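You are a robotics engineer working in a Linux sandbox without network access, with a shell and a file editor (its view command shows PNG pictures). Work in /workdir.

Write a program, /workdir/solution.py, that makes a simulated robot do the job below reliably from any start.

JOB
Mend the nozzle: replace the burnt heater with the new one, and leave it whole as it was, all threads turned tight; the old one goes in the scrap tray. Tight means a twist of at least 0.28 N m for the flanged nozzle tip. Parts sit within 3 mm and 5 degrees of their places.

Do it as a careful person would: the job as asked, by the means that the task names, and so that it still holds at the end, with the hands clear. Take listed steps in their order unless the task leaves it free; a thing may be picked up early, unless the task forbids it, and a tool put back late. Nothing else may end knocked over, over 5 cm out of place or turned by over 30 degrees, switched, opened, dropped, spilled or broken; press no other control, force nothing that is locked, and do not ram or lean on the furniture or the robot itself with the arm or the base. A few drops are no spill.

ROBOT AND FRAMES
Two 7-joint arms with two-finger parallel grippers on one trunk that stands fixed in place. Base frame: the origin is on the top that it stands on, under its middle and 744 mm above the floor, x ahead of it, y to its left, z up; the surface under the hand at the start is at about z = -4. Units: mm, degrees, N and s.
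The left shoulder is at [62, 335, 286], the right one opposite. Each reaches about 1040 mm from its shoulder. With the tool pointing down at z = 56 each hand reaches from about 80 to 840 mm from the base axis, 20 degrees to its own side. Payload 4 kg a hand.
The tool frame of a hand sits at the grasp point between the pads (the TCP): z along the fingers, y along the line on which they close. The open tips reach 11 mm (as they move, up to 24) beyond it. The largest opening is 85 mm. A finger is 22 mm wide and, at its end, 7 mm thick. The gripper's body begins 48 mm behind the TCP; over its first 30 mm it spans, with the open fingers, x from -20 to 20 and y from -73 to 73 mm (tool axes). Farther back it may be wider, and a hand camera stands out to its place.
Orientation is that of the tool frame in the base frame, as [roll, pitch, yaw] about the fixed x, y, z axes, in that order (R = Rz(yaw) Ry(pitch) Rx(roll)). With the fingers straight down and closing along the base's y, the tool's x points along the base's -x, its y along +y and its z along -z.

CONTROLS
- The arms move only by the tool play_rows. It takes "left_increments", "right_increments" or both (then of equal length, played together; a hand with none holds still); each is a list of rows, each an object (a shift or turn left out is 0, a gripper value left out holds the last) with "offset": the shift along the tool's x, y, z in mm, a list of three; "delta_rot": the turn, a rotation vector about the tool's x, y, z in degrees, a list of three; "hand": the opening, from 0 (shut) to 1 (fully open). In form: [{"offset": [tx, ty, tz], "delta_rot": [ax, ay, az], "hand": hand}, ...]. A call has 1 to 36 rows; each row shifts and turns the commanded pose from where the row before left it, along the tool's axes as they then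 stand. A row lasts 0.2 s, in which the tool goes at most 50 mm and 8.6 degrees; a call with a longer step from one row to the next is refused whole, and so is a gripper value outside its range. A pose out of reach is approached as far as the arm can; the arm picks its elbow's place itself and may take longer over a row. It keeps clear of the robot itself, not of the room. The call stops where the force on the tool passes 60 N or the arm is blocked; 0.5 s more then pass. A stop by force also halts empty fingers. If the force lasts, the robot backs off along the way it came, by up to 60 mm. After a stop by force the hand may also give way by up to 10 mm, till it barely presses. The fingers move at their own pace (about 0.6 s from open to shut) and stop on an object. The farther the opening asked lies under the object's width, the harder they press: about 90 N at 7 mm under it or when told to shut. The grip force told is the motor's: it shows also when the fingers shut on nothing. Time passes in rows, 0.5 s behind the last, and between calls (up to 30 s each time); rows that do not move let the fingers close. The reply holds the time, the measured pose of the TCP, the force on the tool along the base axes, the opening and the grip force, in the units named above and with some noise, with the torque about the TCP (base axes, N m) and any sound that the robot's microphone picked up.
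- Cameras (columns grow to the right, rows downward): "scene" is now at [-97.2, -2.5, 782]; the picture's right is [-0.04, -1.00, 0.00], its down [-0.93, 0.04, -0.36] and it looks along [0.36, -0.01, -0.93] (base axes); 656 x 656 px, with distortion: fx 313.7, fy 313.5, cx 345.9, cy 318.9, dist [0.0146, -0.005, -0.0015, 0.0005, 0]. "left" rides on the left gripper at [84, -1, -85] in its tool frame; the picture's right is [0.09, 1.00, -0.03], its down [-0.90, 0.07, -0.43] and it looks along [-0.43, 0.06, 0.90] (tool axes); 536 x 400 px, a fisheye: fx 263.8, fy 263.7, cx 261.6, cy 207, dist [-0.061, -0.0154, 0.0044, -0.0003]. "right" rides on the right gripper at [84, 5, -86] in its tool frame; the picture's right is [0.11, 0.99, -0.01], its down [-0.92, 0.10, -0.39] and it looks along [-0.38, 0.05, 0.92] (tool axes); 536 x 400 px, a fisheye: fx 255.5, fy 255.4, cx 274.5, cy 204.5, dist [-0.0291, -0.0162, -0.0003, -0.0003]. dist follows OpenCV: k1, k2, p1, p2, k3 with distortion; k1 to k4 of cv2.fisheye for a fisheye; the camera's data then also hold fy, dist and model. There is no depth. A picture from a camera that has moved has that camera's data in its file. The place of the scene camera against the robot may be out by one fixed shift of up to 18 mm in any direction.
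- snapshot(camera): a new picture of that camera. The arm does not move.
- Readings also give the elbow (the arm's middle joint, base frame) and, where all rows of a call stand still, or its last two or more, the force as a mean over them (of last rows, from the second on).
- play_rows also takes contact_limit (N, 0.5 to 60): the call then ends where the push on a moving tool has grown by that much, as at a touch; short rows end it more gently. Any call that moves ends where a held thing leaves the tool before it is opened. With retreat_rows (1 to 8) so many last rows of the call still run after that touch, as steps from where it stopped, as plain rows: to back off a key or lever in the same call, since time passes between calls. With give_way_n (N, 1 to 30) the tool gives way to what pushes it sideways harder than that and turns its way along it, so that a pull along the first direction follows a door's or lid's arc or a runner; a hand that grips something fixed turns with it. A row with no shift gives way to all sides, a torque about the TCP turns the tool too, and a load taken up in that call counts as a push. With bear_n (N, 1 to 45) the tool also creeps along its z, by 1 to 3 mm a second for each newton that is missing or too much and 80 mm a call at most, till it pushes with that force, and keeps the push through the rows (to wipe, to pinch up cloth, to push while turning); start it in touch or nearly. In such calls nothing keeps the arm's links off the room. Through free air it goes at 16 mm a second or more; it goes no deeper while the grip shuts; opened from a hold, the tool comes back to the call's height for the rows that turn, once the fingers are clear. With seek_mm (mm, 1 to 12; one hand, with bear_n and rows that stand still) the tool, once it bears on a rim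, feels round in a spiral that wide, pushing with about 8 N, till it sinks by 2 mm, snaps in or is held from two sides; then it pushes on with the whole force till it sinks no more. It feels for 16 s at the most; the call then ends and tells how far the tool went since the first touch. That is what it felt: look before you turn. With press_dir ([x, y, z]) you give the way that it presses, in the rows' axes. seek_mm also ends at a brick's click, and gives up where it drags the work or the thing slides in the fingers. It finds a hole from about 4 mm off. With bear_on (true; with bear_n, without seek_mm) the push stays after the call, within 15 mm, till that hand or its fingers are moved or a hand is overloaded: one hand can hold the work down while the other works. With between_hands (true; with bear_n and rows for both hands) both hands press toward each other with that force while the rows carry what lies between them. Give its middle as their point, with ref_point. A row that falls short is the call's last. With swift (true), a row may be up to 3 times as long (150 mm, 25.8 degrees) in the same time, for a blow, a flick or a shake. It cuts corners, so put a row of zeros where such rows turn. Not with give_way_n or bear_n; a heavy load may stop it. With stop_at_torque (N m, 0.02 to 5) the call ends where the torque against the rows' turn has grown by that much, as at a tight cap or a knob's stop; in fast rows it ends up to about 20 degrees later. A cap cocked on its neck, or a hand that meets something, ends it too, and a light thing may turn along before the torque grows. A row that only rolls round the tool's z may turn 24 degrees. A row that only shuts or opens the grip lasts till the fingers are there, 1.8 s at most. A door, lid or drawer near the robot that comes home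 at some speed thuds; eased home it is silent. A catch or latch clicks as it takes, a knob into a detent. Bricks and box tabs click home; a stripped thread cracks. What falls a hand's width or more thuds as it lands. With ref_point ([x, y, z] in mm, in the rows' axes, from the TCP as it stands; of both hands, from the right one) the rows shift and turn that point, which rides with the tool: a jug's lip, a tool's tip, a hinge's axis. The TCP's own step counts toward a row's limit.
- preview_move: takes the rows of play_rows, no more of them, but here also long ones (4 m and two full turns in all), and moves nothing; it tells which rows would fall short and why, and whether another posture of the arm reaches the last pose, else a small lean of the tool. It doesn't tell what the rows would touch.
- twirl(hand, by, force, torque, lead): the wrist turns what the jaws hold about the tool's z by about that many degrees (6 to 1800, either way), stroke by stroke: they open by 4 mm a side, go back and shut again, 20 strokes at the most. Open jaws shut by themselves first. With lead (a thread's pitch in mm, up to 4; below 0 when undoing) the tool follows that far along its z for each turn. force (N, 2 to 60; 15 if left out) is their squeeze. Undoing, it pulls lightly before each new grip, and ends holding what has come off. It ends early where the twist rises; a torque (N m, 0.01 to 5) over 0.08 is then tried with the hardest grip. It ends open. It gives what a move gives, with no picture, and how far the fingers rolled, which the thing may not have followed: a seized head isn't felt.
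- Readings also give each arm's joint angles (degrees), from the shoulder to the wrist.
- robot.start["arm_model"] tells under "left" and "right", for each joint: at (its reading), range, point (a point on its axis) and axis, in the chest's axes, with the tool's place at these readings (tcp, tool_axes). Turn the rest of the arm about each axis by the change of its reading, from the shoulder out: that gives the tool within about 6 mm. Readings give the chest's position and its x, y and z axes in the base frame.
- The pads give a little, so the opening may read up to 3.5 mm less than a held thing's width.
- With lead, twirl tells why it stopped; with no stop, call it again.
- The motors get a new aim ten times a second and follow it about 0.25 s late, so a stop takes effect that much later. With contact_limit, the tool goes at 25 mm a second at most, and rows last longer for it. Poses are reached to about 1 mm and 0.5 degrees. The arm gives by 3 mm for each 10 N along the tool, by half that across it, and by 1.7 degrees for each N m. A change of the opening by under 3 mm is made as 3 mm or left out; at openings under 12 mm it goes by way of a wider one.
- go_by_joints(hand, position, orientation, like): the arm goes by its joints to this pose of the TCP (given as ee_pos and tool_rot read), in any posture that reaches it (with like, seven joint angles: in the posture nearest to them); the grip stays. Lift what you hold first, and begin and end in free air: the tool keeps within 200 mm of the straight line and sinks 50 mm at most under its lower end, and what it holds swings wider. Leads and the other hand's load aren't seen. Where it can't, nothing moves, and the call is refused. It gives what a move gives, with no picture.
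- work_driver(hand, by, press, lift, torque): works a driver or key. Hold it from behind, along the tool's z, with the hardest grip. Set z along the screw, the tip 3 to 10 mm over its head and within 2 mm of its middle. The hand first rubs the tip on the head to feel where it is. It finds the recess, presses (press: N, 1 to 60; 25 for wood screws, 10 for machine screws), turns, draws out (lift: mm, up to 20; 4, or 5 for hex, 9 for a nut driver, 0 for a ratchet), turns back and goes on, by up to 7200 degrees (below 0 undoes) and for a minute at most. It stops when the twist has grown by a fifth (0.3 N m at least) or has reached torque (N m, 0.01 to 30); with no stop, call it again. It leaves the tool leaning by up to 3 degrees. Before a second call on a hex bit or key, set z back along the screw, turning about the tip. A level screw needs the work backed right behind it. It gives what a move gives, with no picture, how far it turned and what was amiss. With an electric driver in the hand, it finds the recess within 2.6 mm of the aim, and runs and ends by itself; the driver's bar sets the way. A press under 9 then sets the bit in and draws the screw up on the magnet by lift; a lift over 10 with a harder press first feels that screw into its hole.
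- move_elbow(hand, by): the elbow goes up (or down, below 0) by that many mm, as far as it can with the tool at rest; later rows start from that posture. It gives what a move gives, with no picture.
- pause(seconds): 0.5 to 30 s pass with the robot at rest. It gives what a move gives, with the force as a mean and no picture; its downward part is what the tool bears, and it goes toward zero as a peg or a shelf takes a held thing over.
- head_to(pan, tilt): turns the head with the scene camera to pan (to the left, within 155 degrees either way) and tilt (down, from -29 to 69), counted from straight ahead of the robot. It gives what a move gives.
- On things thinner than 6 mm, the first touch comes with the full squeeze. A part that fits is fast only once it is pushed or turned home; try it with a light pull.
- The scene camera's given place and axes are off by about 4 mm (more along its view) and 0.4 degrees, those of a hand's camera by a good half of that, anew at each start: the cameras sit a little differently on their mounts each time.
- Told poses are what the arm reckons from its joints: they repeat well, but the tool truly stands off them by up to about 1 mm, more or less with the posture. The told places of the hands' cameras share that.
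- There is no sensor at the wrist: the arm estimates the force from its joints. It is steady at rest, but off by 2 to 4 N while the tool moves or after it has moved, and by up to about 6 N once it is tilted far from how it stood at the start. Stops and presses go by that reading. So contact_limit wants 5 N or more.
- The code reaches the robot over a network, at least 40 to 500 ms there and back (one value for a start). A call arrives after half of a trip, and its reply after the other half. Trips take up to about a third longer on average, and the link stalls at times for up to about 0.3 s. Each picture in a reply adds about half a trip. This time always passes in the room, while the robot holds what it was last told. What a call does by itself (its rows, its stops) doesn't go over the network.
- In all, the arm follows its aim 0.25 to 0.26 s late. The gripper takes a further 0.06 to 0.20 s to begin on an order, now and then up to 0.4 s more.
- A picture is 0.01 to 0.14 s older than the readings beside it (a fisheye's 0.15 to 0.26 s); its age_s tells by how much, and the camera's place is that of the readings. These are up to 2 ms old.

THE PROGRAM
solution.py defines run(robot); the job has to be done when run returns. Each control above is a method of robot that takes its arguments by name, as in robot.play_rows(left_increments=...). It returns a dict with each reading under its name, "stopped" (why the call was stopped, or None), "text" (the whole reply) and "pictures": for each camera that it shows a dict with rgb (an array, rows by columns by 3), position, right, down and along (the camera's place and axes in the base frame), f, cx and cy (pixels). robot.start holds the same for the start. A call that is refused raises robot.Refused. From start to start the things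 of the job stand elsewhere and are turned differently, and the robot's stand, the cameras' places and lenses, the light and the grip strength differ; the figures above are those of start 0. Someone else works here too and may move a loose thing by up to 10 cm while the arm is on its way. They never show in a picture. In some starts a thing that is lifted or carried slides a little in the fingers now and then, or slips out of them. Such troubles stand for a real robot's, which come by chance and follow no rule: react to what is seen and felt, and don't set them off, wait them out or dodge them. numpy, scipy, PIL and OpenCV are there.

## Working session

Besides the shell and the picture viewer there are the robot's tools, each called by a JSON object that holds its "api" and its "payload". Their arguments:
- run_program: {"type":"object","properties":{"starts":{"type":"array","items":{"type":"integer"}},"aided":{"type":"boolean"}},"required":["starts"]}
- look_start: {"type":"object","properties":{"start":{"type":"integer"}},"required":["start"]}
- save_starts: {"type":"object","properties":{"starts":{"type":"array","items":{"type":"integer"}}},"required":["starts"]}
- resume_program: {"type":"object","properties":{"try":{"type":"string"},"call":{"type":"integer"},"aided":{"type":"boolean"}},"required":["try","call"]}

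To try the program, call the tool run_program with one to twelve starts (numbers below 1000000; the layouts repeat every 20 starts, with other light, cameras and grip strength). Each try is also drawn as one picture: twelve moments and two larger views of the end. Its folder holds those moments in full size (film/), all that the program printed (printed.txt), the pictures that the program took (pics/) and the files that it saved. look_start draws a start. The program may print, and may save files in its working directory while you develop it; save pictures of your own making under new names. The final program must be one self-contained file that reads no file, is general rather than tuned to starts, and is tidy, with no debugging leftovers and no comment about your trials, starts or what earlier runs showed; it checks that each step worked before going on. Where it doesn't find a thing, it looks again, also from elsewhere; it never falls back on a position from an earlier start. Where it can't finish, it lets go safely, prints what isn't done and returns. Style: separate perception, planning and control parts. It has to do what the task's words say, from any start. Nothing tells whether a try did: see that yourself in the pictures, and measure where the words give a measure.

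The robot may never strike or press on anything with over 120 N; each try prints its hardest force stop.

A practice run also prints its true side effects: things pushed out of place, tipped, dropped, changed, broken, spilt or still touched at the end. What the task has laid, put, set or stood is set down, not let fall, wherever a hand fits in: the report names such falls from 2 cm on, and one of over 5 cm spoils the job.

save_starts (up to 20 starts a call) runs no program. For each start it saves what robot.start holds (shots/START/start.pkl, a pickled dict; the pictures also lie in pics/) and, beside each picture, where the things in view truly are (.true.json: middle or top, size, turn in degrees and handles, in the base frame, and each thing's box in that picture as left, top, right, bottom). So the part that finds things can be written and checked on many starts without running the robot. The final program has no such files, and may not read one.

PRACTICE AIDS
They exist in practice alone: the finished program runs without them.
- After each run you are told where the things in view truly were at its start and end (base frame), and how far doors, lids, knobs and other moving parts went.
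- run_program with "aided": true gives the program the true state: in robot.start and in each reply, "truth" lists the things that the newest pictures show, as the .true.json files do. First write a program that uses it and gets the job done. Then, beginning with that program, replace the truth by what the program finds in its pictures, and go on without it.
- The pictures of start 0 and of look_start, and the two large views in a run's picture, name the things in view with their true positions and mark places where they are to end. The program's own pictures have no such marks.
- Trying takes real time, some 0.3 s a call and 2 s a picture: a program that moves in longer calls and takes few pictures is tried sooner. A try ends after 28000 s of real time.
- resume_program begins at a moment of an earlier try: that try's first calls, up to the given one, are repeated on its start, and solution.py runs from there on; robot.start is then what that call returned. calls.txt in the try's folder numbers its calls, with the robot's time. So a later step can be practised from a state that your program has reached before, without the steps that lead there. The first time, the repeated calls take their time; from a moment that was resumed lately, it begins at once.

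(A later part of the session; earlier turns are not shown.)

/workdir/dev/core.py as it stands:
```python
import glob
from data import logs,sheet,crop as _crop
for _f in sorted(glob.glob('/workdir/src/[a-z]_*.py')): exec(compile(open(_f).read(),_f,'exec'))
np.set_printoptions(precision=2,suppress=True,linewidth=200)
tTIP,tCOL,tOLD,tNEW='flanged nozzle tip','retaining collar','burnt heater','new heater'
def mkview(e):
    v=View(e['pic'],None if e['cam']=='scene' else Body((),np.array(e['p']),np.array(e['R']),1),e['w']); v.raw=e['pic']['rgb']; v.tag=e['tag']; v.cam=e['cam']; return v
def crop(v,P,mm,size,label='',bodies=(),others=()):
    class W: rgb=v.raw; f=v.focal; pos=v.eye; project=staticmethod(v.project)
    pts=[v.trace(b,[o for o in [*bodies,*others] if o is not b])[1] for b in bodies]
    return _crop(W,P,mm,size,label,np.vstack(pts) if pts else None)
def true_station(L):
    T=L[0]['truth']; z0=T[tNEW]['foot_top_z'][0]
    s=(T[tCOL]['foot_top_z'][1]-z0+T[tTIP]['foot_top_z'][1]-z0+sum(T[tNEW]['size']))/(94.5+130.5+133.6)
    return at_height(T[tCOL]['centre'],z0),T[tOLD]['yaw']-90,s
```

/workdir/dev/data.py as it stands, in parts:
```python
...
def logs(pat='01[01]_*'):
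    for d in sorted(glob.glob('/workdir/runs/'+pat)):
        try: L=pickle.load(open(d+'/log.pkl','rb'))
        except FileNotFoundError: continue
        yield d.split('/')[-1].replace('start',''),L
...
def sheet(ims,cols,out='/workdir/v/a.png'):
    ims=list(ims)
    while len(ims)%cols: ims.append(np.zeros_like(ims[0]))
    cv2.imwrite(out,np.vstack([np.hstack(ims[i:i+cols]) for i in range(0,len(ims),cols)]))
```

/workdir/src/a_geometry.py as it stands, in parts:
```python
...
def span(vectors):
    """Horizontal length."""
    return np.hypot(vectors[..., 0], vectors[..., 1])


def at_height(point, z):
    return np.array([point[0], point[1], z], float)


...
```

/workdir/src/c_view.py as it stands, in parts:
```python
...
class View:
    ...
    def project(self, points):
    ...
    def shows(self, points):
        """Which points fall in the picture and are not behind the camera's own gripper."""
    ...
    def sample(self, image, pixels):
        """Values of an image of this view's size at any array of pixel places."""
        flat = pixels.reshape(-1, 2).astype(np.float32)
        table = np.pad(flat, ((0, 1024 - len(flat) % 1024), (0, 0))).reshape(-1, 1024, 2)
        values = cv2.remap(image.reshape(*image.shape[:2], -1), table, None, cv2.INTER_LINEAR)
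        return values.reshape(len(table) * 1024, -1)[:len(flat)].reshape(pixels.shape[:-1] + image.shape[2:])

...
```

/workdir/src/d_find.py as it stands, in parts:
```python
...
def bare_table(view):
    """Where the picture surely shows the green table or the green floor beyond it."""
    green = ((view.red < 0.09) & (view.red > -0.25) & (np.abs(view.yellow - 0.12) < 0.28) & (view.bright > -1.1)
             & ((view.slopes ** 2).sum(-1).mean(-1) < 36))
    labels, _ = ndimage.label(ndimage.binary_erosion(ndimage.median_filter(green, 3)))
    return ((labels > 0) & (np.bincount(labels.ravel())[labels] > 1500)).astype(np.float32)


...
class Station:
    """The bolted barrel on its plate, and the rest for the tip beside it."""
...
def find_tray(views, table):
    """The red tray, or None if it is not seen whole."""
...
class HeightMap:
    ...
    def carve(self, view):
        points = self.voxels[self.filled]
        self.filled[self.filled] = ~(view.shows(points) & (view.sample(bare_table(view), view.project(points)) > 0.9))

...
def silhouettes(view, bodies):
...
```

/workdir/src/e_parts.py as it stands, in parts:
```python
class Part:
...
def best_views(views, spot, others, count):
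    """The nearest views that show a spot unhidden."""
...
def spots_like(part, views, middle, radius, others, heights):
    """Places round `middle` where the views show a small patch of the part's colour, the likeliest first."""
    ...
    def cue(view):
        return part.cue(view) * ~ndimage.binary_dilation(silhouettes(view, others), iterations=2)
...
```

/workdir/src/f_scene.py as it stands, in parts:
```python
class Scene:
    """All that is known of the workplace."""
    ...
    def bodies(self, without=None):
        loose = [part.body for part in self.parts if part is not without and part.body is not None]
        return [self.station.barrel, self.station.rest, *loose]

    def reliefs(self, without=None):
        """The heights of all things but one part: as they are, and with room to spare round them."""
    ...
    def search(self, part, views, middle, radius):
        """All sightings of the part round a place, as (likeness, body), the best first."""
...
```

```bash
cd /workdir && ls runs/014_start4 runs/014_start4/film; grep -v '^  #' runs/014_start4/printed.txt | grep -v '^$' | cut -c1-220
```

```text
runs/014_start4:
calls.txt
film
film.png
log.pkl
pics
printed.txt
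relief.npy
solution.py

runs/014_start4/film:
00_0s.png
01_47s.png
02_89s.png
03_115s.png
04_160s.png
05_200s.png
06_278s.png
07_359s.png
08_448s.png
09_560s.png
10_768s.png
11_869s.png
FITTED [255.2 -40.7  -3.6] front 186.7 s 1.008 err [-0.5  1.1  2.2 -0.   0.  -0.1] (0.5s)
FITTED [621.2 542.9  -5.4] front 256.2 s 0.914 err [-0.3  0.1  0.   0.1  0.1 -0. ] (0.2s)
FITTED [611.9 538.5  -3.3] front 274.3 s 0.958 err [-0.5  0.4  0.9  0.2  0.2 -0.1] (0.2s)
FITTED [672.2 505.5  -3. ] front 287.5 s 0.987 err [-0.  -0.1 -0.  -0.   0.   0. ] (0.1s)
FIND_TRAY [287.  192.4  -3.6] (0.3s)
FITTED [254.6 -41.3  -2. ] front 187.0 s 0.979 err [-1.   1.5  0.1 -0.  -0.  -0.1] (0.8s)
TOUCH_REST -1.6260283672895781 (0.1s)
FITTED [254.6 -41.3  -1.6] front 187.0 s 0.979 err [-1.   1.7 -0.2 -0.  -0.  -0.1] (0.6s)
CONFIRM nozzle tip 0.58 [254.6 -41.3 101.5] lean 0 dir -127 face -159.1 TRUE [255.0, -41.0, 103.0] face 141 tilt 0 (0.3s)
FIND_TRAY [287.  192.1  -1.6] (0.3s)
SEARCH new heater ['0.51 [ 272.5 -184.2   17.3] lean 6 dir 69 face 91.8', '0.40 [470.5 -61.8  15.7] lean 88 dir 86 face -3.3', '0.39 [ 446.6 -147.7   16.5] lean 81 dir 170 face 79.7'] TRUE [271.0, -176.0, 17.0] face 84 t
CONFIRM nozzle tip 0.51 [254.5 -41.1 101.9] lean 1 dir -50 face -160.9 TRUE [255.0, -41.0, 103.0] face 141 tilt 0 (0.2s)
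SEARCH nozzle tip ['0.50 [254.5 -41.2 102.4] lean 1 dir -101 face 21.0', '0.26 [ 272.4 -169.8   20.8] lean 38 dir -82 face -48.1', '0.15 [ 330.9 -133.1   22.7] lean 0 dir 153 face 10.6'] TRUE [255.0, -41.0, 103.0] face 1
MOVES ['0(0) [254.5 -41.1 121.2] y-41 t0 w26 o43 -> [ 329.3 -157.9   43. ] y-41 t-1'] (0.1s)
FIND_IN_HAND [ 0.  -0.1 19.7] moved [ 0.  -0.1  0.5] swing 0.4 (0.0s)
FIND_IN_HAND [-0.1  0.  19.4] moved [-0.2  0.1 -0.3] swing -0.6 (0.0s)
LOWER True depth 9 off [ 0.3 -0.2  0.5] (0.0s)
CONFIRM nozzle tip 0.52 [ 329.8 -159.    23.5] lean 0 dir 154 face -41.2 TRUE [330.0, -158.0, 25.0] face -41 tilt 0 (0.2s)
CONFIRM retaining collar 0.71 [254.4 -41.2  84.8] lean 0 dir -105 face -176.7 TRUE [255.0, -41.0, 84.0] face -173 tilt 0 (0.1s)
MOVES ['90(0) [254.4 -41.2 103. ] y-102 t0 w42 o59 -> [ 184.6 -171.3   22.3] y-82 t-0'] (0.7s)
FIND_IN_HAND [-0.1  0.2 18. ] moved [0.  0.2 0.5] swing -1.7 (0.0s)
FIND_IN_HAND [-0.2  0.3 17.6] moved [-0.2  0.1 -0.3] swing -0.3 (0.0s)
LOWER True depth 0 off [-0.5  0.3 -0.3] (0.0s)
CONFIRM retaining collar 0.75 [ 183.8 -171.5    3.6] lean 0 dir 156 face -158.5 TRUE [184.0, -171.0, 3.0] face -153 tilt 0 (0.1s)
CONFIRM burnt heater 0.47 [254.4 -41.4  59.9] lean 0 dir -154 face -173.2 TRUE [252.0, -41.0, 59.0] face -173 tilt 0 (0.3s)
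SEARCH burnt heater ['0.47 [254.5 -41.4  59.9] lean 0 dir -154 face -173.2', '0.26 [260.6 -48.   26.2] lean 90 dir 174 face -96.0', '0.10 [308.7 118.1  20.2] lean 83 dir 90 face -3.5'] TRUE [252.0, -41.0, 59.0] face -173
FIND_TRAY [287.3 193.1  -1.6] (0.1s)
MOVES ['6(0) [254.5 -41.4  72.9] y-173 t0 w37 o54 -> [287.3 193.1  34.2] y-153 t-0'] (1.1s)
FIND_IN_HAND [ 0.3 -0.2 13.5] moved [ 0.  -0.2  0.6] swing 1.4 (0.0s)
FIND_IN_HAND [ 0.1 -0.1 13.8] moved [-0.1  0.2  0.4] swing -2.3 (0.0s)
LOWER True depth 0 off [-0.2 -0.1  0.3] (0.0s)
CONFIRM burnt heater 0.70 [287.3 192.5  20.9] lean 0 dir 77 face -153.7 TRUE [285.0, 192.0, 20.0] face -153 tilt 0 (0.3s)
FIND_TRAY [286.9 193.2  -1.6] (0.1s)
CONFIRM new heater 0.24 [ 271.9 -183.1   16.4] lean 7 dir 52 face 92.6 TRUE [271.0, -176.0, 17.0] face 84 tilt 0 (0.2s)
SEARCH new heater ['0.57 [ 270.  -178.3   16.9] lean 0 dir -84 face 84.2', '0.26 [ 436.  -153.7   16.2] lean 85 dir -106 face -17.4', '0.12 [ 154.4 -197.7   15.6] lean 87 dir 135 face -135.1'] TRUE [271.0, -176.0, 17.0] 
MOVES ['12(10) [ 270.  -178.3   29.8] y264 t0 w37 o46 -> [254.6 -41.3  73.1] y7 t-0'] (0.7s)
FIND_IN_HAND [ 0.6  0.3 13.4] moved [0.  0.3 0.6] swing -0.4 (0.0s)
FIND_IN_HAND [ 0.4  0.1 12.2] moved [-0.3 -0.1 -1.3] swing 0.2 (0.0s)
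LOWER True depth 49 off [ 0.2  0.3 -0.9] (0.0s)
CONFIRM new heater 0.60 [253.6 -41.4  59.5] lean 0 dir -169 face -173.2 TRUE [252.0, -41.0, 59.0] face -173 tilt 0 (0.2s)
CONFIRM retaining collar 0.79 [ 183.7 -171.4    3.6] lean 0 dir 110 face -160.4 TRUE [184.0, -171.0, 3.0] face -153 tilt 0 (0.1s)
MOVES ['0(0) [ 183.7 -171.4   21.8] y-70 t0 w42 o59 -> [254.6 -41.3 103.3] y-70 t0'] (0.8s)
FIND_IN_HAND [-0.1  0.1 18.4] moved [-0.1  0.1  0. ] swing -1.7 (0.0s)
FIND_IN_HAND [-0.1 -0.1 18.7] moved [-0.1 -0.2  0.4] swing -0.7 (0.0s)
LOWER True depth 11 off [ 0.  -0.1 -0.4] (0.0s)
CONFIRM retaining collar 0.73 [254.2 -41.3  84.7] lean 0 dir -1 face -164.2 TRUE [255.0, -41.0, 84.0] face -152 tilt 0 (0.1s)
CONFIRM nozzle tip 0.52 [ 329.4 -158.7   23.5] lean 0 dir -24 face -40.2 TRUE [330.0, -158.0, 25.0] face -41 tilt 0 (0.3s)
SEARCH nozzle tip ['0.52 [ 329.5 -158.7   23.5] lean 0 dir -32 face 19.9', '0.28 [ 433.6 -127.6   11.3] lean 107 dir 175 face -1.6', '0.26 [437.3 -77.9  11.9] lean 105 dir 176 face -3.8'] TRUE [330.0, -158.0, 25.0] face 
MOVES ['0(0) [ 329.5 -158.7   42.6] y320 t0 w26 o43 -> [254.6 -41.3 123.9] y-40 t-0'] (0.3s)
FIND_IN_HAND [-0.1  0.2 18.7] moved [-0.1  0.2 -0.2] swing 0.1 (0.0s)
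FIND_IN_HAND [-0.2  0.2 18.6] moved [-0.1 -0.  -0.1] swing -0.8 (0.0s)
LOWER True depth 5 off [-0.3  0.4  0.5] (0.0s)
CONFIRM nozzle tip 0.50 [254.4 -41.3 105. ] lean 0 dir 10 face 19.9 TRUE [255.0, -41.0, 107.0] face -41 tilt 0 (0.2s)
SEARCH nozzle tip ['0.50 [254.4 -41.2 104.9] lean 0 dir -5 face 19.9', '0.17 [ 321.1 -113.1   12. ] lean 101 dir 97 face -154.0', '0.16 [ 316.8 -138.    23.7] lean 2 dir 5 face 36.6'] TRUE [255.0, -41.0, 107.0] face -41 
The nozzle tip: the arm fell short of its goal; trying again.
CONFIRM nozzle tip 0.55 [254.2 -41.3 104.2] lean 0 dir -100 face 20.2 TRUE [255.0, -41.0, 104.0] face -39 tilt 0 (0.2s)
CONFIRM nozzle tip 0.54 [254.6 -41.1  99.8] lean 0 dir -90 face -34.1 TRUE [255.0, -41.0, 102.0] face 146 tilt 0 (0.3s)
CONFIRM retaining collar 0.67 [254.2 -41.4  84.9] lean 0 dir -51 face -167.3 TRUE [255.0, -41.0, 84.0] face -153 tilt 0 (0.1s)
CONFIRM new heater 0.46 [253.7 -41.2  59.9] lean 0 dir 161 face -173.2 TRUE [252.0, -41.0, 59.0] face -173 tilt 0 (0.4s)
CONFIRM burnt heater 0.65 [287.2 192.5  20.6] lean 0 dir -68 face -152.9 TRUE [285.0, 192.0, 20.0] face -153 tilt 0 (0.4s)
FIND_TRAY [287.1 193.1  -1.6] (0.1s)
The nozzle is mended.
REAL 664 CPU 64
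```

```bash
cd /workdir && grep -n "fell short of its goal" runs/014_start*/printed.txt; n=$(grep -n "fell short of its goal" runs/014_start4/printed.txt | head -1 | cut -d: -f1); sed -n "$((n-40)),$((n+3))p" runs/014_start4/printed.txt | cut -c1-260
```

```text
runs/014_start4/printed.txt:382:The nozzle tip: the arm fell short of its goal; trying again.
  #432 637.1 12 contact [254.8 -41.  122.9] [179.9  -0.1 -99.8] F [-0.2 -0.1  0.8] Tz 0.22 w 43.6 q [ 24  43 -60 106  44  58  -3] el 596
  #433 638.6 1 [254.6 -40.9 123.9] [179.8  -0.1 -99.9] F [-0.5 -0.3  0.5] Tz 0.16 w 25.9 q [ 24  43 -60 106  44  58  -3] el 596
  #434 639.6 1 [254.6 -40.9 123.8] [179.8  -0.1 -99.9] F [-0.2 -0.4  0.4] Tz 0.17 w 43.2 q [ 24  43 -60 106  44  58  -3] el 596
  #435 643.8 18 [255.1 -40.9 123.6] [180.   -0.1  20.2] F [-1.1 -0.1  0.5] Tz 0.15 w 43.2 q [  43   31  -28  107   20   47 -101] el 647
  #436 644.8 2 [255.1 -40.9 123.5] [180.   -0.1  20.1] F [-0.8 -0.2  0.6] Tz 0.14 w 43.2 q [  43   31  -28  107   20   47 -101] el 647
  #437 645.8 1 [255.1 -40.9 123.5] [180.   -0.1  20.1] F [-0.9 -0.1  0.7] Tz 0.15 w 25.9 q [  43   31  -28  107   20   47 -101] el 647
  #438 646.6 1 [255.1 -40.9 123.5] [-180.    -0.1   16.2] F [-1.  -0.3  2.1] Tz 0.15 w 25.9 q [ 42  32 -29 106  20  47 -98] el 646
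  #439 650.2 15 stop_at [254.3 -41.6 123.1] [-179.9   -0.1 -100.1] F [-1.2 -3.7  0.6] Tz 0.09 w 25.9 q [ 25  43 -60 106  45  58  -4] el 596
  #440 651.4 1 [255.3 -41.  122.7] [-179.9    0.1  -99.9] F [ 0.5 -1.   0.6] Tz 0.07 w 43.6 q [ 25  43 -60 106  44  58  -4] el 596
  #441 655.6 18 [254.6 -40.8 122.8] [179.8   0.1  20.2] F [ 0.4 -2.   0.3] Tz 0.05 w 43.6 q [  42   32  -29  107   20   46 -101] el 646
  #442 656.5 2 [254.7 -40.8 122.8] [179.8   0.   20. ] F [ 0.6 -2.1  0.1] Tz 0.05 w 43.6 q [  42   32  -29  107   20   46 -101] el 646
  #443 657.7 1 [254.8 -40.9 122.7] [179.8   0.   20. ] F [ 0.6 -2.   0.3] Tz 0.06 w 25.9 q [  42   32  -29  107   20   46 -101] el 646
  #444 658.5 1 [254.8 -41.  122.7] [179.8   0.   16. ] F [ 0.2 -0.4  3.3] Tz 0.08 w 25.9 q [ 41  32 -30 107  21  47 -98] el 645
  #445 662.5 15 stop_at [254.5 -41.4 122.1] [-180.    -0.1 -100. ] F [-2.6 -0.6  1.2] Tz 0.01 w 25.9 q [ 24  44 -60 106  45  58  -4] el 594
  #446 663.5 1 [254.9 -41.4 122.2] [-180.    -0.1 -100. ] F [ 0.2 -1.9  1.6] Tz 0.05 w 43.6 q [ 24  44 -60 106  45  58  -4] el 594
  #447 667.6 18 [255.3 -41.  121.9] [-179.9    0.1   20.3] F [ 0.1 -0.9  0.9] Tz -0.03 w 43.6 q [  42   32  -28  106   20   47 -101] el 645
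  #448 668.6 2 [255.3 -41.  121.7] [-179.9    0.    20.1] F [-0.1 -0.9  0.3] Tz -0.01 w 43.6 q [  42   32  -28  106   20   47 -101] el 645
  #449 669.6 1 [255.3 -40.9 121.6] [-179.8    0.    20.1] F [-0.2 -0.6  0.4] Tz -0.02 w 25.9 q [  42   32  -28  106   20   47 -101] el 645
  #450 670.4 1 [255.3 -41.  121.6] [-179.8    0.    16. ] F [-0.1 -1.5  0.9] Tz 0.03 w 25.9 q [ 42  32 -29 106  21  47 -98] el 644
  #451 674.3 15 stop_at [254.3 -41.6 121.2] [-179.8   -0.1 -100. ] F [-1.2 -3.6  0.3] Tz 0.15 w 25.9 q [ 25  44 -60 106  45  58  -4] el 593
  #452 675.5 1 [255.4 -40.6 121.1] [-179.8    0.  -100. ] F [-0.5 -0.5  0.4] Tz 0.15 w 43.6 q [ 24  44 -60 106  45  58  -4] el 593
  #453 679.7 18 [253.8 -41.9 123.6] [180.    0.3  20.4] F [-0.7 -1.4  1.1] Tz 0.07 w 43.6 q [  42   32  -29  106   20   47 -101] el 646
  #454 680.7 2 [253.8 -41.7 123.3] [-179.9    0.3   20.2] F [-0.7 -1.5  1.1] Tz 0.08 w 43.6 q [  42   32  -29  106   20   47 -101] el 645
  #455 682.3 1 [253.7 -41.5 123.3] [-179.8    0.3   20.2] F [-2.9 -0.8  1.5] Tz 0.09 w 25.9 q [  42   32  -29  106   20   47 -101] el 645
  #456 683.1 1 [253.6 -41.4 123.3] [-179.8    0.3   16.4] F [-2.9  0.5  3. ] Tz 0.1 w 25.9 q [ 42  32 -30 106  20  47 -98] el 645
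  #457 687.1 15 stop_at [254.6 -40.1 122.6] [-179.9    0.4  -99.7] F [-1.4  3.   1.7] Tz 0.23 w 25.9 q [ 25  44 -60 106  45  58  -4] el 595
  #458 688.5 1 [254.7 -40.1 122.5] [-179.9    0.4  -99.8] F [-0.4 -1.   0.3] Tz 0.21 w 43.6 q [ 25  44 -60 106  45  58  -4] el 595
  #459 692.7 18 [254.5 -43.7 122.6] [179.9   0.6  20.1] F [ 0.2 -1.2 -0.3] Tz 0.09 w 43.6 q [  42   32  -28  106   19   47 -100] el 645
  #460 693.7 2 [254.3 -43.6 122.6] [180.    0.5  20.1] F [ 0.2 -1.1 -0.3] Tz 0.06 w 43.6 q [  42   32  -28  106   19   47 -100] el 645
  #461 695.1 1 [253.2 -41.5 122.5] [-179.8    0.5   20.1] F [-1.4  1.4  1. ] Tz 0.11 w 25.9 q [  43   32  -28  106   19   47 -100] el 646
  #462 695.8 1 [253.2 -41.5 122.4] [-179.8    0.4   16.3] F [-1.6  2.4  3.4] Tz 0.09 w 25.9 q [ 42  32 -29 106  20  47 -97] el 645
  #463 699.4 15 stop_at [254.8 -39.5 122. ] [179.9   0.5 -99.3] F [0.4 4.9 3. ] Tz 0.15 w 25.9 q [ 25  44 -60 106  44  58  -4] el 595
  #464 701.0 1 [254.8 -39.4 121.9] [179.9   0.5 -99.3] F [ 0.7 -1.1  0.5] Tz 0.15 w 43.6 q [ 25  44 -60 106  44  58  -4] el 595
  #465 705.2 18 [254.1 -44.8 121.5] [179.3   0.7  20.3] F [ 0.7 -1.1  0.5] Tz 0.16 w 43.6 q [  42   32  -28  107   19   46 -101] el 645
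  #466 706.1 2 [254.  -45.  121.5] [179.3   0.7  20.2] F [ 0.8 -1.1  0.5] Tz 0.15 w 43.6 q [  42   32  -28  107   19   46 -101] el 645
  #467 707.3 1 [252.5 -41.8 121.4] [179.9   0.6  20.2] F [-2.1  4.2  2.5] Tz 0.13 w 25.9 q [  42   32  -28  107   19   46 -101] el 646
  #468 708.1 1 [252.4 -41.7 121.4] [179.9   0.6  16.5] F [-1.7  4.4  2.6] Tz 0.07 w 25.9 q [ 42  32 -29 107  20  46 -98] el 645
  #469 712.1 15 stop_at [254.9 -39.1 121.1] [179.9   0.4 -99.2] F [ 1.1 11.4  4.6] Tz 0.19 w 25.9 q [ 25  43 -59 106  44  58  -4] el 597
  #470 713.5 1 [254.9 -39.  121.1] [179.9   0.4 -99.2] F [ 0.4 -1.  -0.2] Tz 0.2 w 43.6 q [ 25  43 -59 106  44  58  -4] el 597
  #471 717.7 18 [253.6 -47.3 121.2] [179.2   0.4  20.7] F [-0.3 -0.6 -0.2] Tz 0.14 w 43.6 q [  43   32  -27  106   19   46 -101] el 645
The nozzle tip: the arm fell short of its goal; trying again.
  #472 720.2 10 contact [253.8 -47.2 171.5] [179.2   0.4  20.5] F [ 0.   0.  -0.3] Tz -0.21 w 43.6 q [ 41  27 -30 103  16  54 -98] el 662
  #474 721.6 3 [254.7 -41.5 204.9] [179.6   0.3  20.1] F [ 0.3 -0.2 -0.5] Tz 0.09 w 43.6 q [ 40  24 -30 100  14  59 -95] el 671
  #475 722.8 1 [254.7 -41.6 204.7] [179.7   0.3  20.1] F [ 0.4 -0.2 -0.5] Tz 0.09 w 85.2 q [ 40  24 -30 100  14  59 -95] el 671
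```

```bash
cd /workdir && grep -v '^  #' runs/014_start11/printed.txt | grep -v '^$' | grep -v "FIND_IN_HAND\|FIND_TRAY" | cut -c1-200
```

```text
FITTED [382.5  50.9  -5.1] front 10.4 s 0.926 err [-0.2  0.8  1.4  0.1 -0.2  0.1] (0.5s)
FITTED [382.5  50.8  -5.2] front 370.4 s 0.927 err [-0.2  0.7  1.3  0.1 -0.2  0.1] (0.5s)
FITTED [381.7  49.3 -10.4] front 75.0 s 0.960 err [ 0.2  0.8  0.8  0.2 -0.1 -0.1] (0.5s)
FITTED [382.2  50.7 -11.4] front 53.7 s 0.970 err [-0.   0.8  0.5  0.1 -0.1  0.2] (0.5s)
FITTED [382.1  51.   -5.6] front 370.1 s 0.936 err [-0.6  1.1  0.9  0.1 -0.1 -0.2] (0.8s)
TOUCH_REST -4.918108909044136 (0.1s)
FITTED [382.1  51.1  -4.9] front 370.1 s 0.936 err [-0.6  1.4  0.4  0.1 -0.1 -0.2] (0.6s)
CONFIRM nozzle tip 0.64 [382.   51.1  94. ] lean 0 dir -55 face 24.7 TRUE [382.0, 51.0, 95.0] face 145 tilt 0 (0.3s)
SEARCH new heater ['0.60 [230.4  49.6  13.9] lean 89 dir 100 face -170.2', '0.54 [508.3 250.3  13.2] lean 0 dir 130 face 35.5', '0.36 [224.7 124.1  14.8] lean 90 dir 14 face -75.8'] TRUE [510.0, 252.0
CONFIRM nozzle tip 0.59 [382.1  51.1  93.6] lean 1 dir -50 face 25.3 TRUE [382.0, 51.0, 95.0] face 145 tilt 0 (0.2s)
MOVES ['0(0) [382.1  51.1 113.2] y325 t0 w25 o42 -> [301.  163.6  39.6] y-35 t-1'] (0.1s)
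LOWER True depth 9 off [-0.1 -0.5 -0.5] (0.0s)
CONFIRM nozzle tip 0.61 [301.3 162.7  19.9] lean 0 dir 84 face -35.5 TRUE [301.0, 163.0, 22.0] face 85 tilt 0 (0.2s)
CONFIRM retaining collar 0.72 [382.2  51.   78.1] lean 0 dir 92 face 5.5 TRUE [382.0, 51.0, 78.0] face 10 tilt 0 (0.1s)
MOVES ['142(0) [382.2  51.   96.6] y276 t0 w40 o57 -> [372.1 -58.9  19.1] y-84 t0'] (0.7s)
LOWER True depth 0 off [ 0.1 -0.7 -0.3] (0.0s)
CONFIRM retaining collar 0.79 [372.4 -59.8   0.5] lean 0 dir -127 face 1.6 TRUE [372.0, -60.0, 0.0] face 10 tilt 0 (0.1s)
CONFIRM burnt heater 0.53 [382.6  51.4  53.9] lean 0 dir 28 face 10.3 TRUE [384.0, 52.0, 53.0] face 10 tilt 0 (0.3s)
MOVES ['0(0) [382.6  51.4  66.8] y10 t0 w36 o53 -> [ 483.  -153.8   30. ] y10 t-0'] (1.1s)
LOWER True depth 0 off [-0.3  0.4  0.2] (0.0s)
CONFIRM burnt heater 0.69 [ 482.5 -153.7   17.4] lean 0 dir -138 face 10.4 TRUE [484.0, -153.0, 17.0] face 11 tilt 0 (0.3s)
CONFIRM new heater 0.25 [229.8  49.5  18.9] lean 85 dir 95 face -173.4 TRUE [510.0, 252.0, 13.0] face 34 tilt 0 (0.2s)
SEARCH new heater ['0.30 [256.9  12.   15.4] lean 87 dir -76 face -167.1', '0.28 [ 73.9 124.3  10. ] lean 88 dir 97 face -171.8', '0.27 [221.7 139.4  10.8] lean 86 dir -178 face -89.2'] TRUE [510.0, 2
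SEARCH new heater ['0.40 [226.1 105.4  13.8] lean 81 dir -167 face -71.8', '0.40 [238.1  52.1  15.7] lean 82 dir -168 face -73.1', '0.35 [230.6 139.5  11.8] lean 89 dir 7 face -83.7'] TRUE [510.0, 252
CONFIRM new heater 0.14 [225.5 105.   12.6] lean 76 dir -167 face -70.3 TRUE [510.0, 252.0, 13.0] face 34 tilt 0 (0.2s)
SEARCH new heater ['0.33 [254.2   8.8   9.5] lean 90 dir -77 face -167.4', '0.32 [225.1 142.8   9.5] lean 89 dir -76 face -166.9', '0.24 [106.4  94.4  11.6] lean 87 dir -73 face 17.2'] TRUE [510.0, 25
CONFIRM new heater 0.21 [236.3  51.2  13.7] lean 72 dir -167 face -67.8 TRUE [510.0, 252.0, 13.0] face 34 tilt 0 (0.2s)
SEARCH new heater ['0.33 [180.1  82.8  13.6] lean 81 dir -167 face -80.6', '0.32 [254.8  10.1  10.1] lean 89 dir -77 face -167.3', '0.28 [231.  135.8  12.1] lean 86 dir 8 face -84.0'] TRUE [510.0, 252
SEARCH new heater ['0.53 [508.4 249.8  13.1] lean 0 dir -179 face 33.5', '0.36 [386.3  52.4  52.7] lean 3 dir -84 face -32.5', '0.29 [247.7  55.8  14.2] lean 80 dir 15 face 101.6'] TRUE [510.0, 252.0,
CONFIRM new heater 0.63 [508.4 250.5  13. ] lean 0 dir -62 face 33.4 TRUE [510.0, 252.0, 13.0] face 34 tilt 0 (0.3s)
MOVES ['0(0) [508.4 250.5  25.8] y33 t0 w36 o53 -> [382.1  51.1  67. ] y10 t0'] (0.7s)
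LOWER True depth 47 off [-0.1  0.2 -0.3] (0.0s)
CONFIRM new heater 0.57 [382.3  50.9  53.8] lean 0 dir -113 face 9.9 TRUE [384.0, 51.0, 53.0] face 10 tilt 0 (0.3s)
CONFIRM retaining collar 0.79 [372.4 -59.9   0.5] lean 0 dir 163 face -2.4 TRUE [372.0, -60.0, 0.0] face 10 tilt 0 (0.1s)
MOVES ['0(0) [372.4 -59.9  19.1] y343 t0 w40 o57 -> [382.1  51.1  96.6] y-17 t0'] (0.8s)
LOWER True depth 10 off [0.4 0.1 0.4] (0.0s)
CONFIRM retaining collar 0.77 [382.4  51.   78. ] lean 0 dir 153 face -6.5 TRUE [382.0, 51.0, 78.0] face 11 tilt 0 (0.1s)
CONFIRM nozzle tip 0.62 [301.  162.6  20. ] lean 0 dir 60 face -35.3 TRUE [301.0, 163.0, 22.0] face 85 tilt 0 (0.2s)
MOVES ['0(0) [301.  162.6  39.5] y85 t0 w25 o42 -> [382.1  51.1 116.5] y85 t-0'] (0.2s)
LOWER True depth 5 off [ 0.1 -0.   1. ] (0.0s)
CONFIRM nozzle tip 0.59 [382.3  51.1  97.5] lean 0 dir 108 face -34.8 TRUE [382.0, 51.0, 99.0] face 85 tilt 0 (0.3s)
CONFIRM nozzle tip 0.61 [382.2  51.1  93.2] lean 0 dir 101 face -21.9 TRUE [382.0, 51.0, 94.0] face 39 tilt 0 (0.2s)
CONFIRM retaining collar 0.66 [382.5  51.   77.9] lean 0 dir 168 face -9.9 TRUE [382.0, 51.0, 78.0] face 10 tilt 0 (0.1s)
CONFIRM new heater 0.54 [382.5  51.1  54. ] lean 0 dir -11 face 9.9 TRUE [384.0, 51.0, 53.0] face 10 tilt 0 (0.4s)
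CONFIRM burnt heater 0.71 [ 482.5 -153.8   17.2] lean 0 dir -27 face 9.9 TRUE [484.0, -153.0, 17.0] face 11 tilt 0 (0.4s)
The nozzle is mended.
REAL 771 CPU 84
```

```bash
cd /workdir && cat dev/data.py && cat dev/t11.py | head -60; grep -n "pic " runs/014_start11/printed.txt | head -24 | tr '\n' ' '
```

```text
import sys,pickle,glob,cv2,numpy as np
sys.path.insert(0,'/workdir/dev')
TIP,COL,OLD,NEW='flanged nozzle tip','retaining collar','burnt heater','new heater'
def logs(pat='01[01]_*'):
    for d in sorted(glob.glob('/workdir/runs/'+pat)):
        try: L=pickle.load(open(d+'/log.pkl','rb'))
        except FileNotFoundError: continue
        yield d.split('/')[-1].replace('start',''),L
def crop(v,P,mm,size,label='',pts=None):
    uv=v.project(np.array(P,float)); r=mm*v.f[0]/np.linalg.norm(np.array(P)-v.pos); k=size/2/r
    M=np.array([[k,0,size/2-k*uv[0]],[0,k,size/2-k*uv[1]]])
    im=cv2.warpAffine(v.rgb[...,::-1].copy(),M,(size,size),flags=cv2.INTER_CUBIC)
    if pts is not None:
        for q in np.asarray(pts).reshape(-1,2)@M[:,:2].T+M[:,2]: cv2.circle(im,(int(q[0]*8),int(q[1]*8)),7,(255,0,255),-1,cv2.LINE_AA,3)
    for j,t in enumerate(label.split('\n')): cv2.putText(im,t,(2,11+12*j),0,.38,(0,255,255),1)
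    return im
def sheet(ims,cols,out='/workdir/v/a.png'):
    ims=list(ims)
    while len(ims)%cols: ims.append(np.zeros_like(ims[0]))
    cv2.imwrite(out,np.vstack([np.hstack(ims[i:i+cols]) for i in range(0,len(ims),cols)]))
from core import *
import time
n,L=next(logs('011_start4')); c,f,s=true_station(L); V=[mkview(e) for e in L if e['tag'] in('survey','station') and e['cam']!='scene']
arm=Arm(np.array([60,330,286.])); sc=Scene(Station(c,f,s),[arm.shoulder,arm.shoulder*[1,-1,1]])
for v in V: sc.map.carve(v)
sc.tray=find_tray(V,c[2])
def T(name,f):
    t=time.time(); r=f(); print(name,'%.2f'%(time.time()-t)); return r
r=T('search',lambda:sc.search(sc.new,V,c,430)); print([(x[0],x[1].place) for x in r]); sc.new.body=r[0][1]
P=T('planner',lambda:Planner(arm,sc,sc.new)); st=arm.unwound(Pose(c+300*UP,0,0))
print(T('over',lambda:[o[0] for o in P.overviews(c,200,410,8)]))
print(T('viewp',lambda:P.viewpoints(c+90*UP,st,V[:1])[0]))
m=T('moves',lambda:P.moves(perch=sc.station.heater)); print(m[0][:3])
print(T('route',lambda:P.route(arm.unwound(m[0].grasp.pose),m[0].release,40,m[0].grasp.pose.holding(sc.new.body))))
print(T('moves',lambda:Planner(arm,sc,sc.old).moves(to_tray=True))[0][:3])
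print(T('moves',lambda:Planner(arm,sc,sc.tip).moves(perch=sc.station.rested_tip))[0][:3])
print(T('strokes',lambda:Planner(arm,sc,sc.tip).strokes(sc.tip.body))[0])
3:  #4 pic 0 4:  #6 pic 1 7:  #10 pic 2 9:  #13 pic 3 15:  #17 pic 4 17:  #21 pic 5 19:  #25 pic 6 21:  #29 pic 7 23:  #33 pic 8 25:  #37 pic 9 27:  #41 pic 10 29:  #45 pic 11 32:  #50 pic 12 34:  #54 pic 13 36:  #58 pic 14 39:  #62 pic 15 41:  #66 pic 16 43:  #70 pic 17 45:  #74 pic 18 47:  #78 pic 19 60:  #88 pic 20 62:  #92 pic 21 64:  #96 pic 22 68:  #101 pic 23 
```

View /workdir/runs/014_start11/film.png

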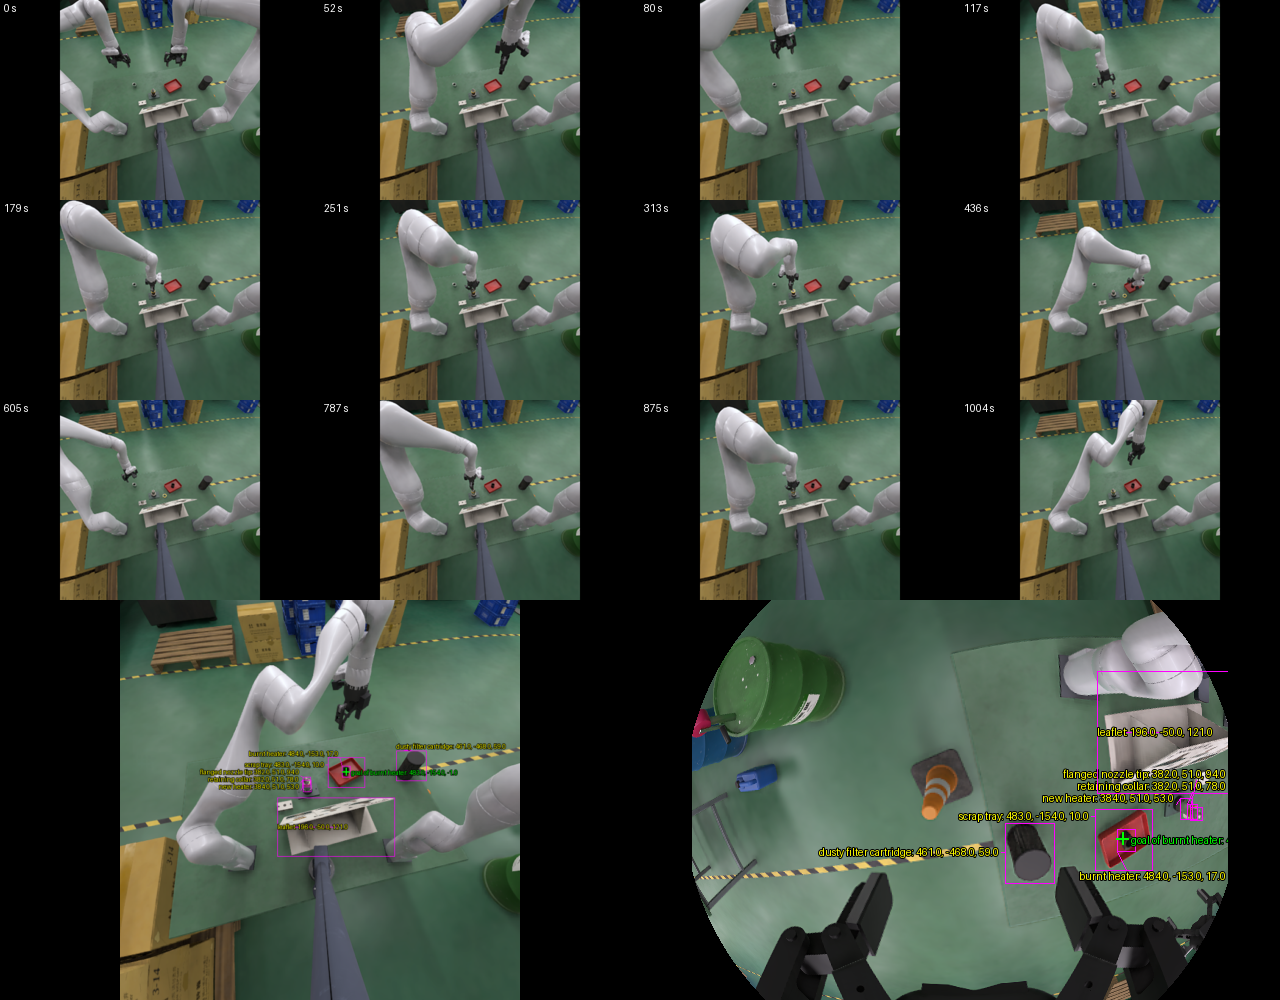

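```bash
cd /workdir/dev && cat > t12.py <<'E'
from core import *
import sys,pickle
def feats(part,body,views,others):
    ins,out=[],[]
    for v in views:
        m=silhouettes(v,[body]); o=silhouettes(v,others)>0
        px=v.focal[0]/np.linalg.norm(v.eye-body.place)
        d=cv2.distanceTransform(1-m,cv2.DIST_L2,3)/px
        c=part.cue(v); ins.extend(c[(m>0)]); out.extend(c[(d>4)&(d<16)]*~o[(d>4)&(d<16)])
    return np.mean(ins) if ins else 0,np.mean(out) if out else 0
rows=[]
for n,L in list(logs('014_*'))+[x for x in logs(sys.argv[1])]:
    T={}
    for e in L[:20]:
        for k,t in e['truth'].items(): T.setdefault(k,t)
    c,f,s=true_station([dict(truth=T)])
    V=[mkview(e) for e in (L[4:15] if n.startswith('014') else [e for e in L if e['tag']=='survey' and e['cam']!='scene'])]
    sc=Scene(Station(c,f,s),[np.array([60,330,286.]),np.array([60,-330,286.])])
    for v in V: sc.map.carve(v)
    sc.tray=find_tray(V,c[2])
    for sco,b in sc.search(sc.new,V,c,430)[:4]:
        if sco<.25: continue
        near=best_views(V,b.place,sc.bodies(sc.new),3)
        true=span(b.place-T[tNEW]['centre'])<12
        bare=np.mean([v.sample(bare_table(v),v.project(b.place[None]))[0] for v in V if v.shows(b.place[None])[0]])
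        print(n,'TRUE ' if true else 'false','%.2f in %.2f out %.2f bare %.2f'%(sco,*feats(sc.new,b,near,sc.bodies(sc.new)),bare),b.place,'%.0f'%b.lean)
E
time python t12.py '01[01]_*'
```

```text
014_11 TRUE  0.53 in 0.45 out 0.00 bare 0.00 [508.75 252.27  12.09] 0
014_11 false 0.48 in 0.50 out 0.75 bare 0.00 [229.36  48.81  11.36] 89
014_11 false 0.39 in 0.35 out 0.61 bare 0.00 [219.8  125.75  14.73] 81
014_11 false 0.39 in 0.36 out 0.60 bare 0.00 [219.6  126.91  14.73] 81
014_4 TRUE  0.56 in 0.28 out 0.00 bare 0.00 [ 271.1  -182.64   16.85] 8
014_4 false 0.37 in 0.32 out 0.41 bare 0.00 [ 448.68 -140.12   13.85] 80
014_4 false 0.36 in 0.35 out 0.47 bare 0.00 [456.44 -59.74  13.62] 79
014_4 false 0.31 in 0.29 out 0.46 bare 0.00 [457.11 -72.49  16.25] 84
010_0 TRUE  0.54 in 0.33 out 0.01 bare 0.00 [   2.24 -135.37   15.22] 0
010_0 false 0.35 in 0.21 out 0.63 bare 0.00 [ 510.7  -267.96   18.51] 87
010_0 false 0.33 in 0.39 out 0.61 bare 0.00 [ 495.12 -216.65   14.75] 89
010_0 false 0.32 in 0.94 out 0.49 bare 0.00 [384.55 110.65  13.94] 84
010_11 TRUE  0.47 in 0.38 out 0.00 bare 0.00 [508.63 251.76   9.83] 2
010_11 false 0.39 in 0.39 out 0.58 bare 0.00 [220.48 121.33  13.11] 84
010_11 false 0.38 in 0.36 out 0.68 bare 0.00 [213.15 126.9   11.45] 88
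010_11 false 0.35 in 0.45 out 0.49 bare 0.00 [247.97  47.97  11.91] 87
010_14 false 0.34 in 0.24 out 0.37 bare 0.00 [ 464.38 -292.34    9.43] 87
010_14 false 0.31 in 0.65 out 0.35 bare 0.00 [ 460.98 -172.49    6.57] 83
010_14 false 0.30 in 0.36 out 0.48 bare 0.00 [ 461.36 -113.77    7.2 ] 90
010_14 false 0.27 in 0.91 out 0.49 bare 0.00 [468.95  43.4    9.4 ] 88
010_6 TRUE  0.60 in 0.25 out 0.00 bare 0.00 [ 176.81 -242.81   17.61] 0
010_6 false 0.36 in 0.93 out 0.45 bare 0.00 [436.73  94.96  14.82] 90
010_6 false 0.35 in 0.46 out 0.21 bare 0.00 [ 322.27 -264.88   16.83] 88
010_6 false 0.33 in 0.47 out 0.46 bare 0.00 [384.83 -68.87  16.19] 88
011_1 TRUE  0.44 in 0.47 out 0.02 bare 0.00 [386.2  251.13   9.53] 0
011_1 false 0.35 in 0.47 out 0.47 bare 0.00 [ 249.16 -136.99   12.71] 87
011_1 false 0.34 in 0.45 out 0.64 bare 0.00 [ 290.5  -109.9    10.92] 90
011_1 false 0.28 in 0.68 out 0.47 bare 0.00 [392.96 -21.62  11.36] 85
011_10 TRUE  0.44 in 0.34 out 0.00 bare 0.00 [520.65  -7.02  14.58] 4
011_10 false 0.39 in 0.93 out 0.46 bare 0.00 [297.81 125.36  15.37] 80
011_10 false 0.30 in 0.34 out 0.36 bare 0.00 [626.6  184.82  14.97] 82
011_10 false 0.29 in 0.03 out 0.06 bare 0.00 [ 219.41 -243.66   15.84] 84
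011_12 TRUE  0.57 in 0.31 out 0.00 bare 0.00 [131.05 -81.79  23.06] 1
011_12 false 0.37 in 0.26 out 0.47 bare 0.00 [ 474.95 -287.12   19.63] 87
011_12 false 0.34 in 0.97 out 0.49 bare 0.00 [406.2  104.07  16.69] 86
011_12 false 0.29 in 0.97 out 0.69 bare 0.00 [423.79  -6.06  15.58] 88
011_13 TRUE  0.50 in 0.23 out 0.01 bare 0.00 [  77.29 -137.29    6.95] 6
011_13 false 0.31 in 0.51 out 0.20 bare 0.00 [ 388.66 -358.19   12.51] 86
011_13 false 0.29 in 0.90 out 0.64 bare 0.00 [414.68 -86.89   9.38] 88
011_13 false 0.28 in 0.91 out 0.50 bare 0.00 [423.05   3.5    8.7 ] 88
011_15 TRUE  0.50 in 0.32 out 0.02 bare 0.00 [ 215.57 -289.39   19.98] 2
011_15 false 0.41 in 0.39 out 0.34 bare 0.00 [419.01 -79.26  13.63] 83
011_15 false 0.36 in 0.52 out 0.59 bare 0.00 [417.92 -28.13  18.02] 90
011_15 false 0.35 in 0.35 out 0.43 bare 0.00 [ 425.28 -115.91   14.98] 84
011_18 TRUE  0.40 in 0.31 out 0.01 bare 0.00 [ 352.99 -223.8    11.91] 6
011_18 false 0.36 in 0.45 out 0.35 bare 0.00 [ 446.41 -114.93   11.13] 86
011_18 false 0.34 in 0.29 out 0.50 bare 0.00 [ 451.07 -132.15   11.95] 88
011_18 false 0.30 in 0.95 out 0.70 bare 0.00 [409.75 134.27  12.53] 81
011_2 TRUE  0.38 in 0.30 out 0.04 bare 0.00 [ 148.22 -162.68   13.36] 0
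011_2 false 0.35 in 0.34 out 0.66 bare 0.00 [ 409.6  -222.32   12.28] 88
011_2 false 0.31 in 0.61 out 0.67 bare 0.00 [389.97 -83.96  15.54] 85
011_2 false 0.30 in 0.94 out 0.53 bare 0.00 [354.18 135.15  11.32] 86
011_3 TRUE  0.59 in 0.37 out 0.00 bare 0.00 [ 215.54 -218.25    7.16] 0
011_3 false 0.36 in 0.99 out 0.73 bare 0.00 [449.84  63.24  10.55] 88
011_3 false 0.35 in 0.29 out 0.52 bare 0.00 [ 424.31 -195.79    7.48] 89
011_3 false 0.34 in 0.30 out 0.54 bare 0.00 [ 422.67 -204.83    8.98] 88
011_4 TRUE  0.48 in 0.28 out 0.00 bare 0.00 [ 268.77 -178.45   16.02] 0
011_4 false 0.34 in 0.22 out 0.46 bare 0.00 [ 454.8  -128.9    15.62] 86
011_4 false 0.29 in 0.39 out 0.37 bare 0.00 [452.7  -63.83  14.6 ] 86
011_4 false 0.28 in 0.91 out 0.51 bare 0.00 [476.03 208.65  14.24] 89
011_5 TRUE  0.40 in 0.39 out 0.11 bare 0.00 [585.55  74.51  12.27] 7
011_5 false 0.39 in 0.25 out 0.46 bare 0.00 [ 275.89 -119.86   15.14] 85
011_5 false 0.32 in 0.66 out 0.45 bare 0.00 [ 406.9  -132.67   15.73] 90
011_5 false 0.32 in 0.90 out 0.66 bare 0.00 [ 620.58 -161.79   16.15] 90
011_7 TRUE  0.39 in 0.28 out 0.01 bare 0.00 [  81.38 -161.16   16.25] 0
011_7 false 0.36 in 0.36 out 0.52 bare 0.00 [ 394.91 -118.85   13.96] 86
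011_7 false 0.31 in 0.48 out 0.29 bare 0.00 [ 369.36 -202.69   16.55] 89
011_7 false 0.28 in 0.93 out 0.47 bare 0.00 [459.06 142.11  14.09] 89
011_8 TRUE  0.43 in 0.11 out 0.03 bare 0.00 [  73.93 -180.2    13.15] 2
011_8 false 0.38 in 0.16 out 0.50 bare 0.00 [ 463.25 -117.13   17.45] 86
011_8 false 0.33 in 0.35 out 0.40 bare 0.00 [410.35  20.78  14.92] 84
011_8 false 0.31 in 0.57 out 0.48 bare 0.00 [396.84  93.65  18.  ] 89
real	3m10.694s
user	3m27.591s
sys	0m3.283s
```

```bash
cd /workdir/dev && cat > t13.py <<'E'
from core import *
import sys
n,L=next(logs('010_start14'))
T=L[0]['truth']; c,f,s=true_station(L)
V=[mkview(e) for e in L if e['tag']=='survey' and e['cam']!='scene']
sc=Scene(Station(c,f,s),[np.array([60,330,286.]),np.array([60,-330,286.])])
for v in V: sc.map.carve(v)
sc.tray=find_tray(V,c[2]); P=np.array(T[tNEW]['centre'],float); print(P,c)
others=sc.bodies(sc.new)
print(spots_like(sc.new,V,at_height(c,c[2]+30),430,others[1:],sc.reliefs(sc.new)[0]), sc.reliefs(sc.new)[0](P))
near=best_views(V,P,others,3)
sheet([crop(v,P,110,220,'near' if v in near else '') for v in V],5)
E
python t13.py
```

```text
[  72. -223.    9.] [224. -84. -10.]
[array([466.,  46.,  20.]), array([ 434., -298.,   20.]), array([ 430., -186.,   20.]), array([438., -82.,  20.]), array([  34., -434.,   20.]), array([  42., -458.,   20.])] 292.0
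```

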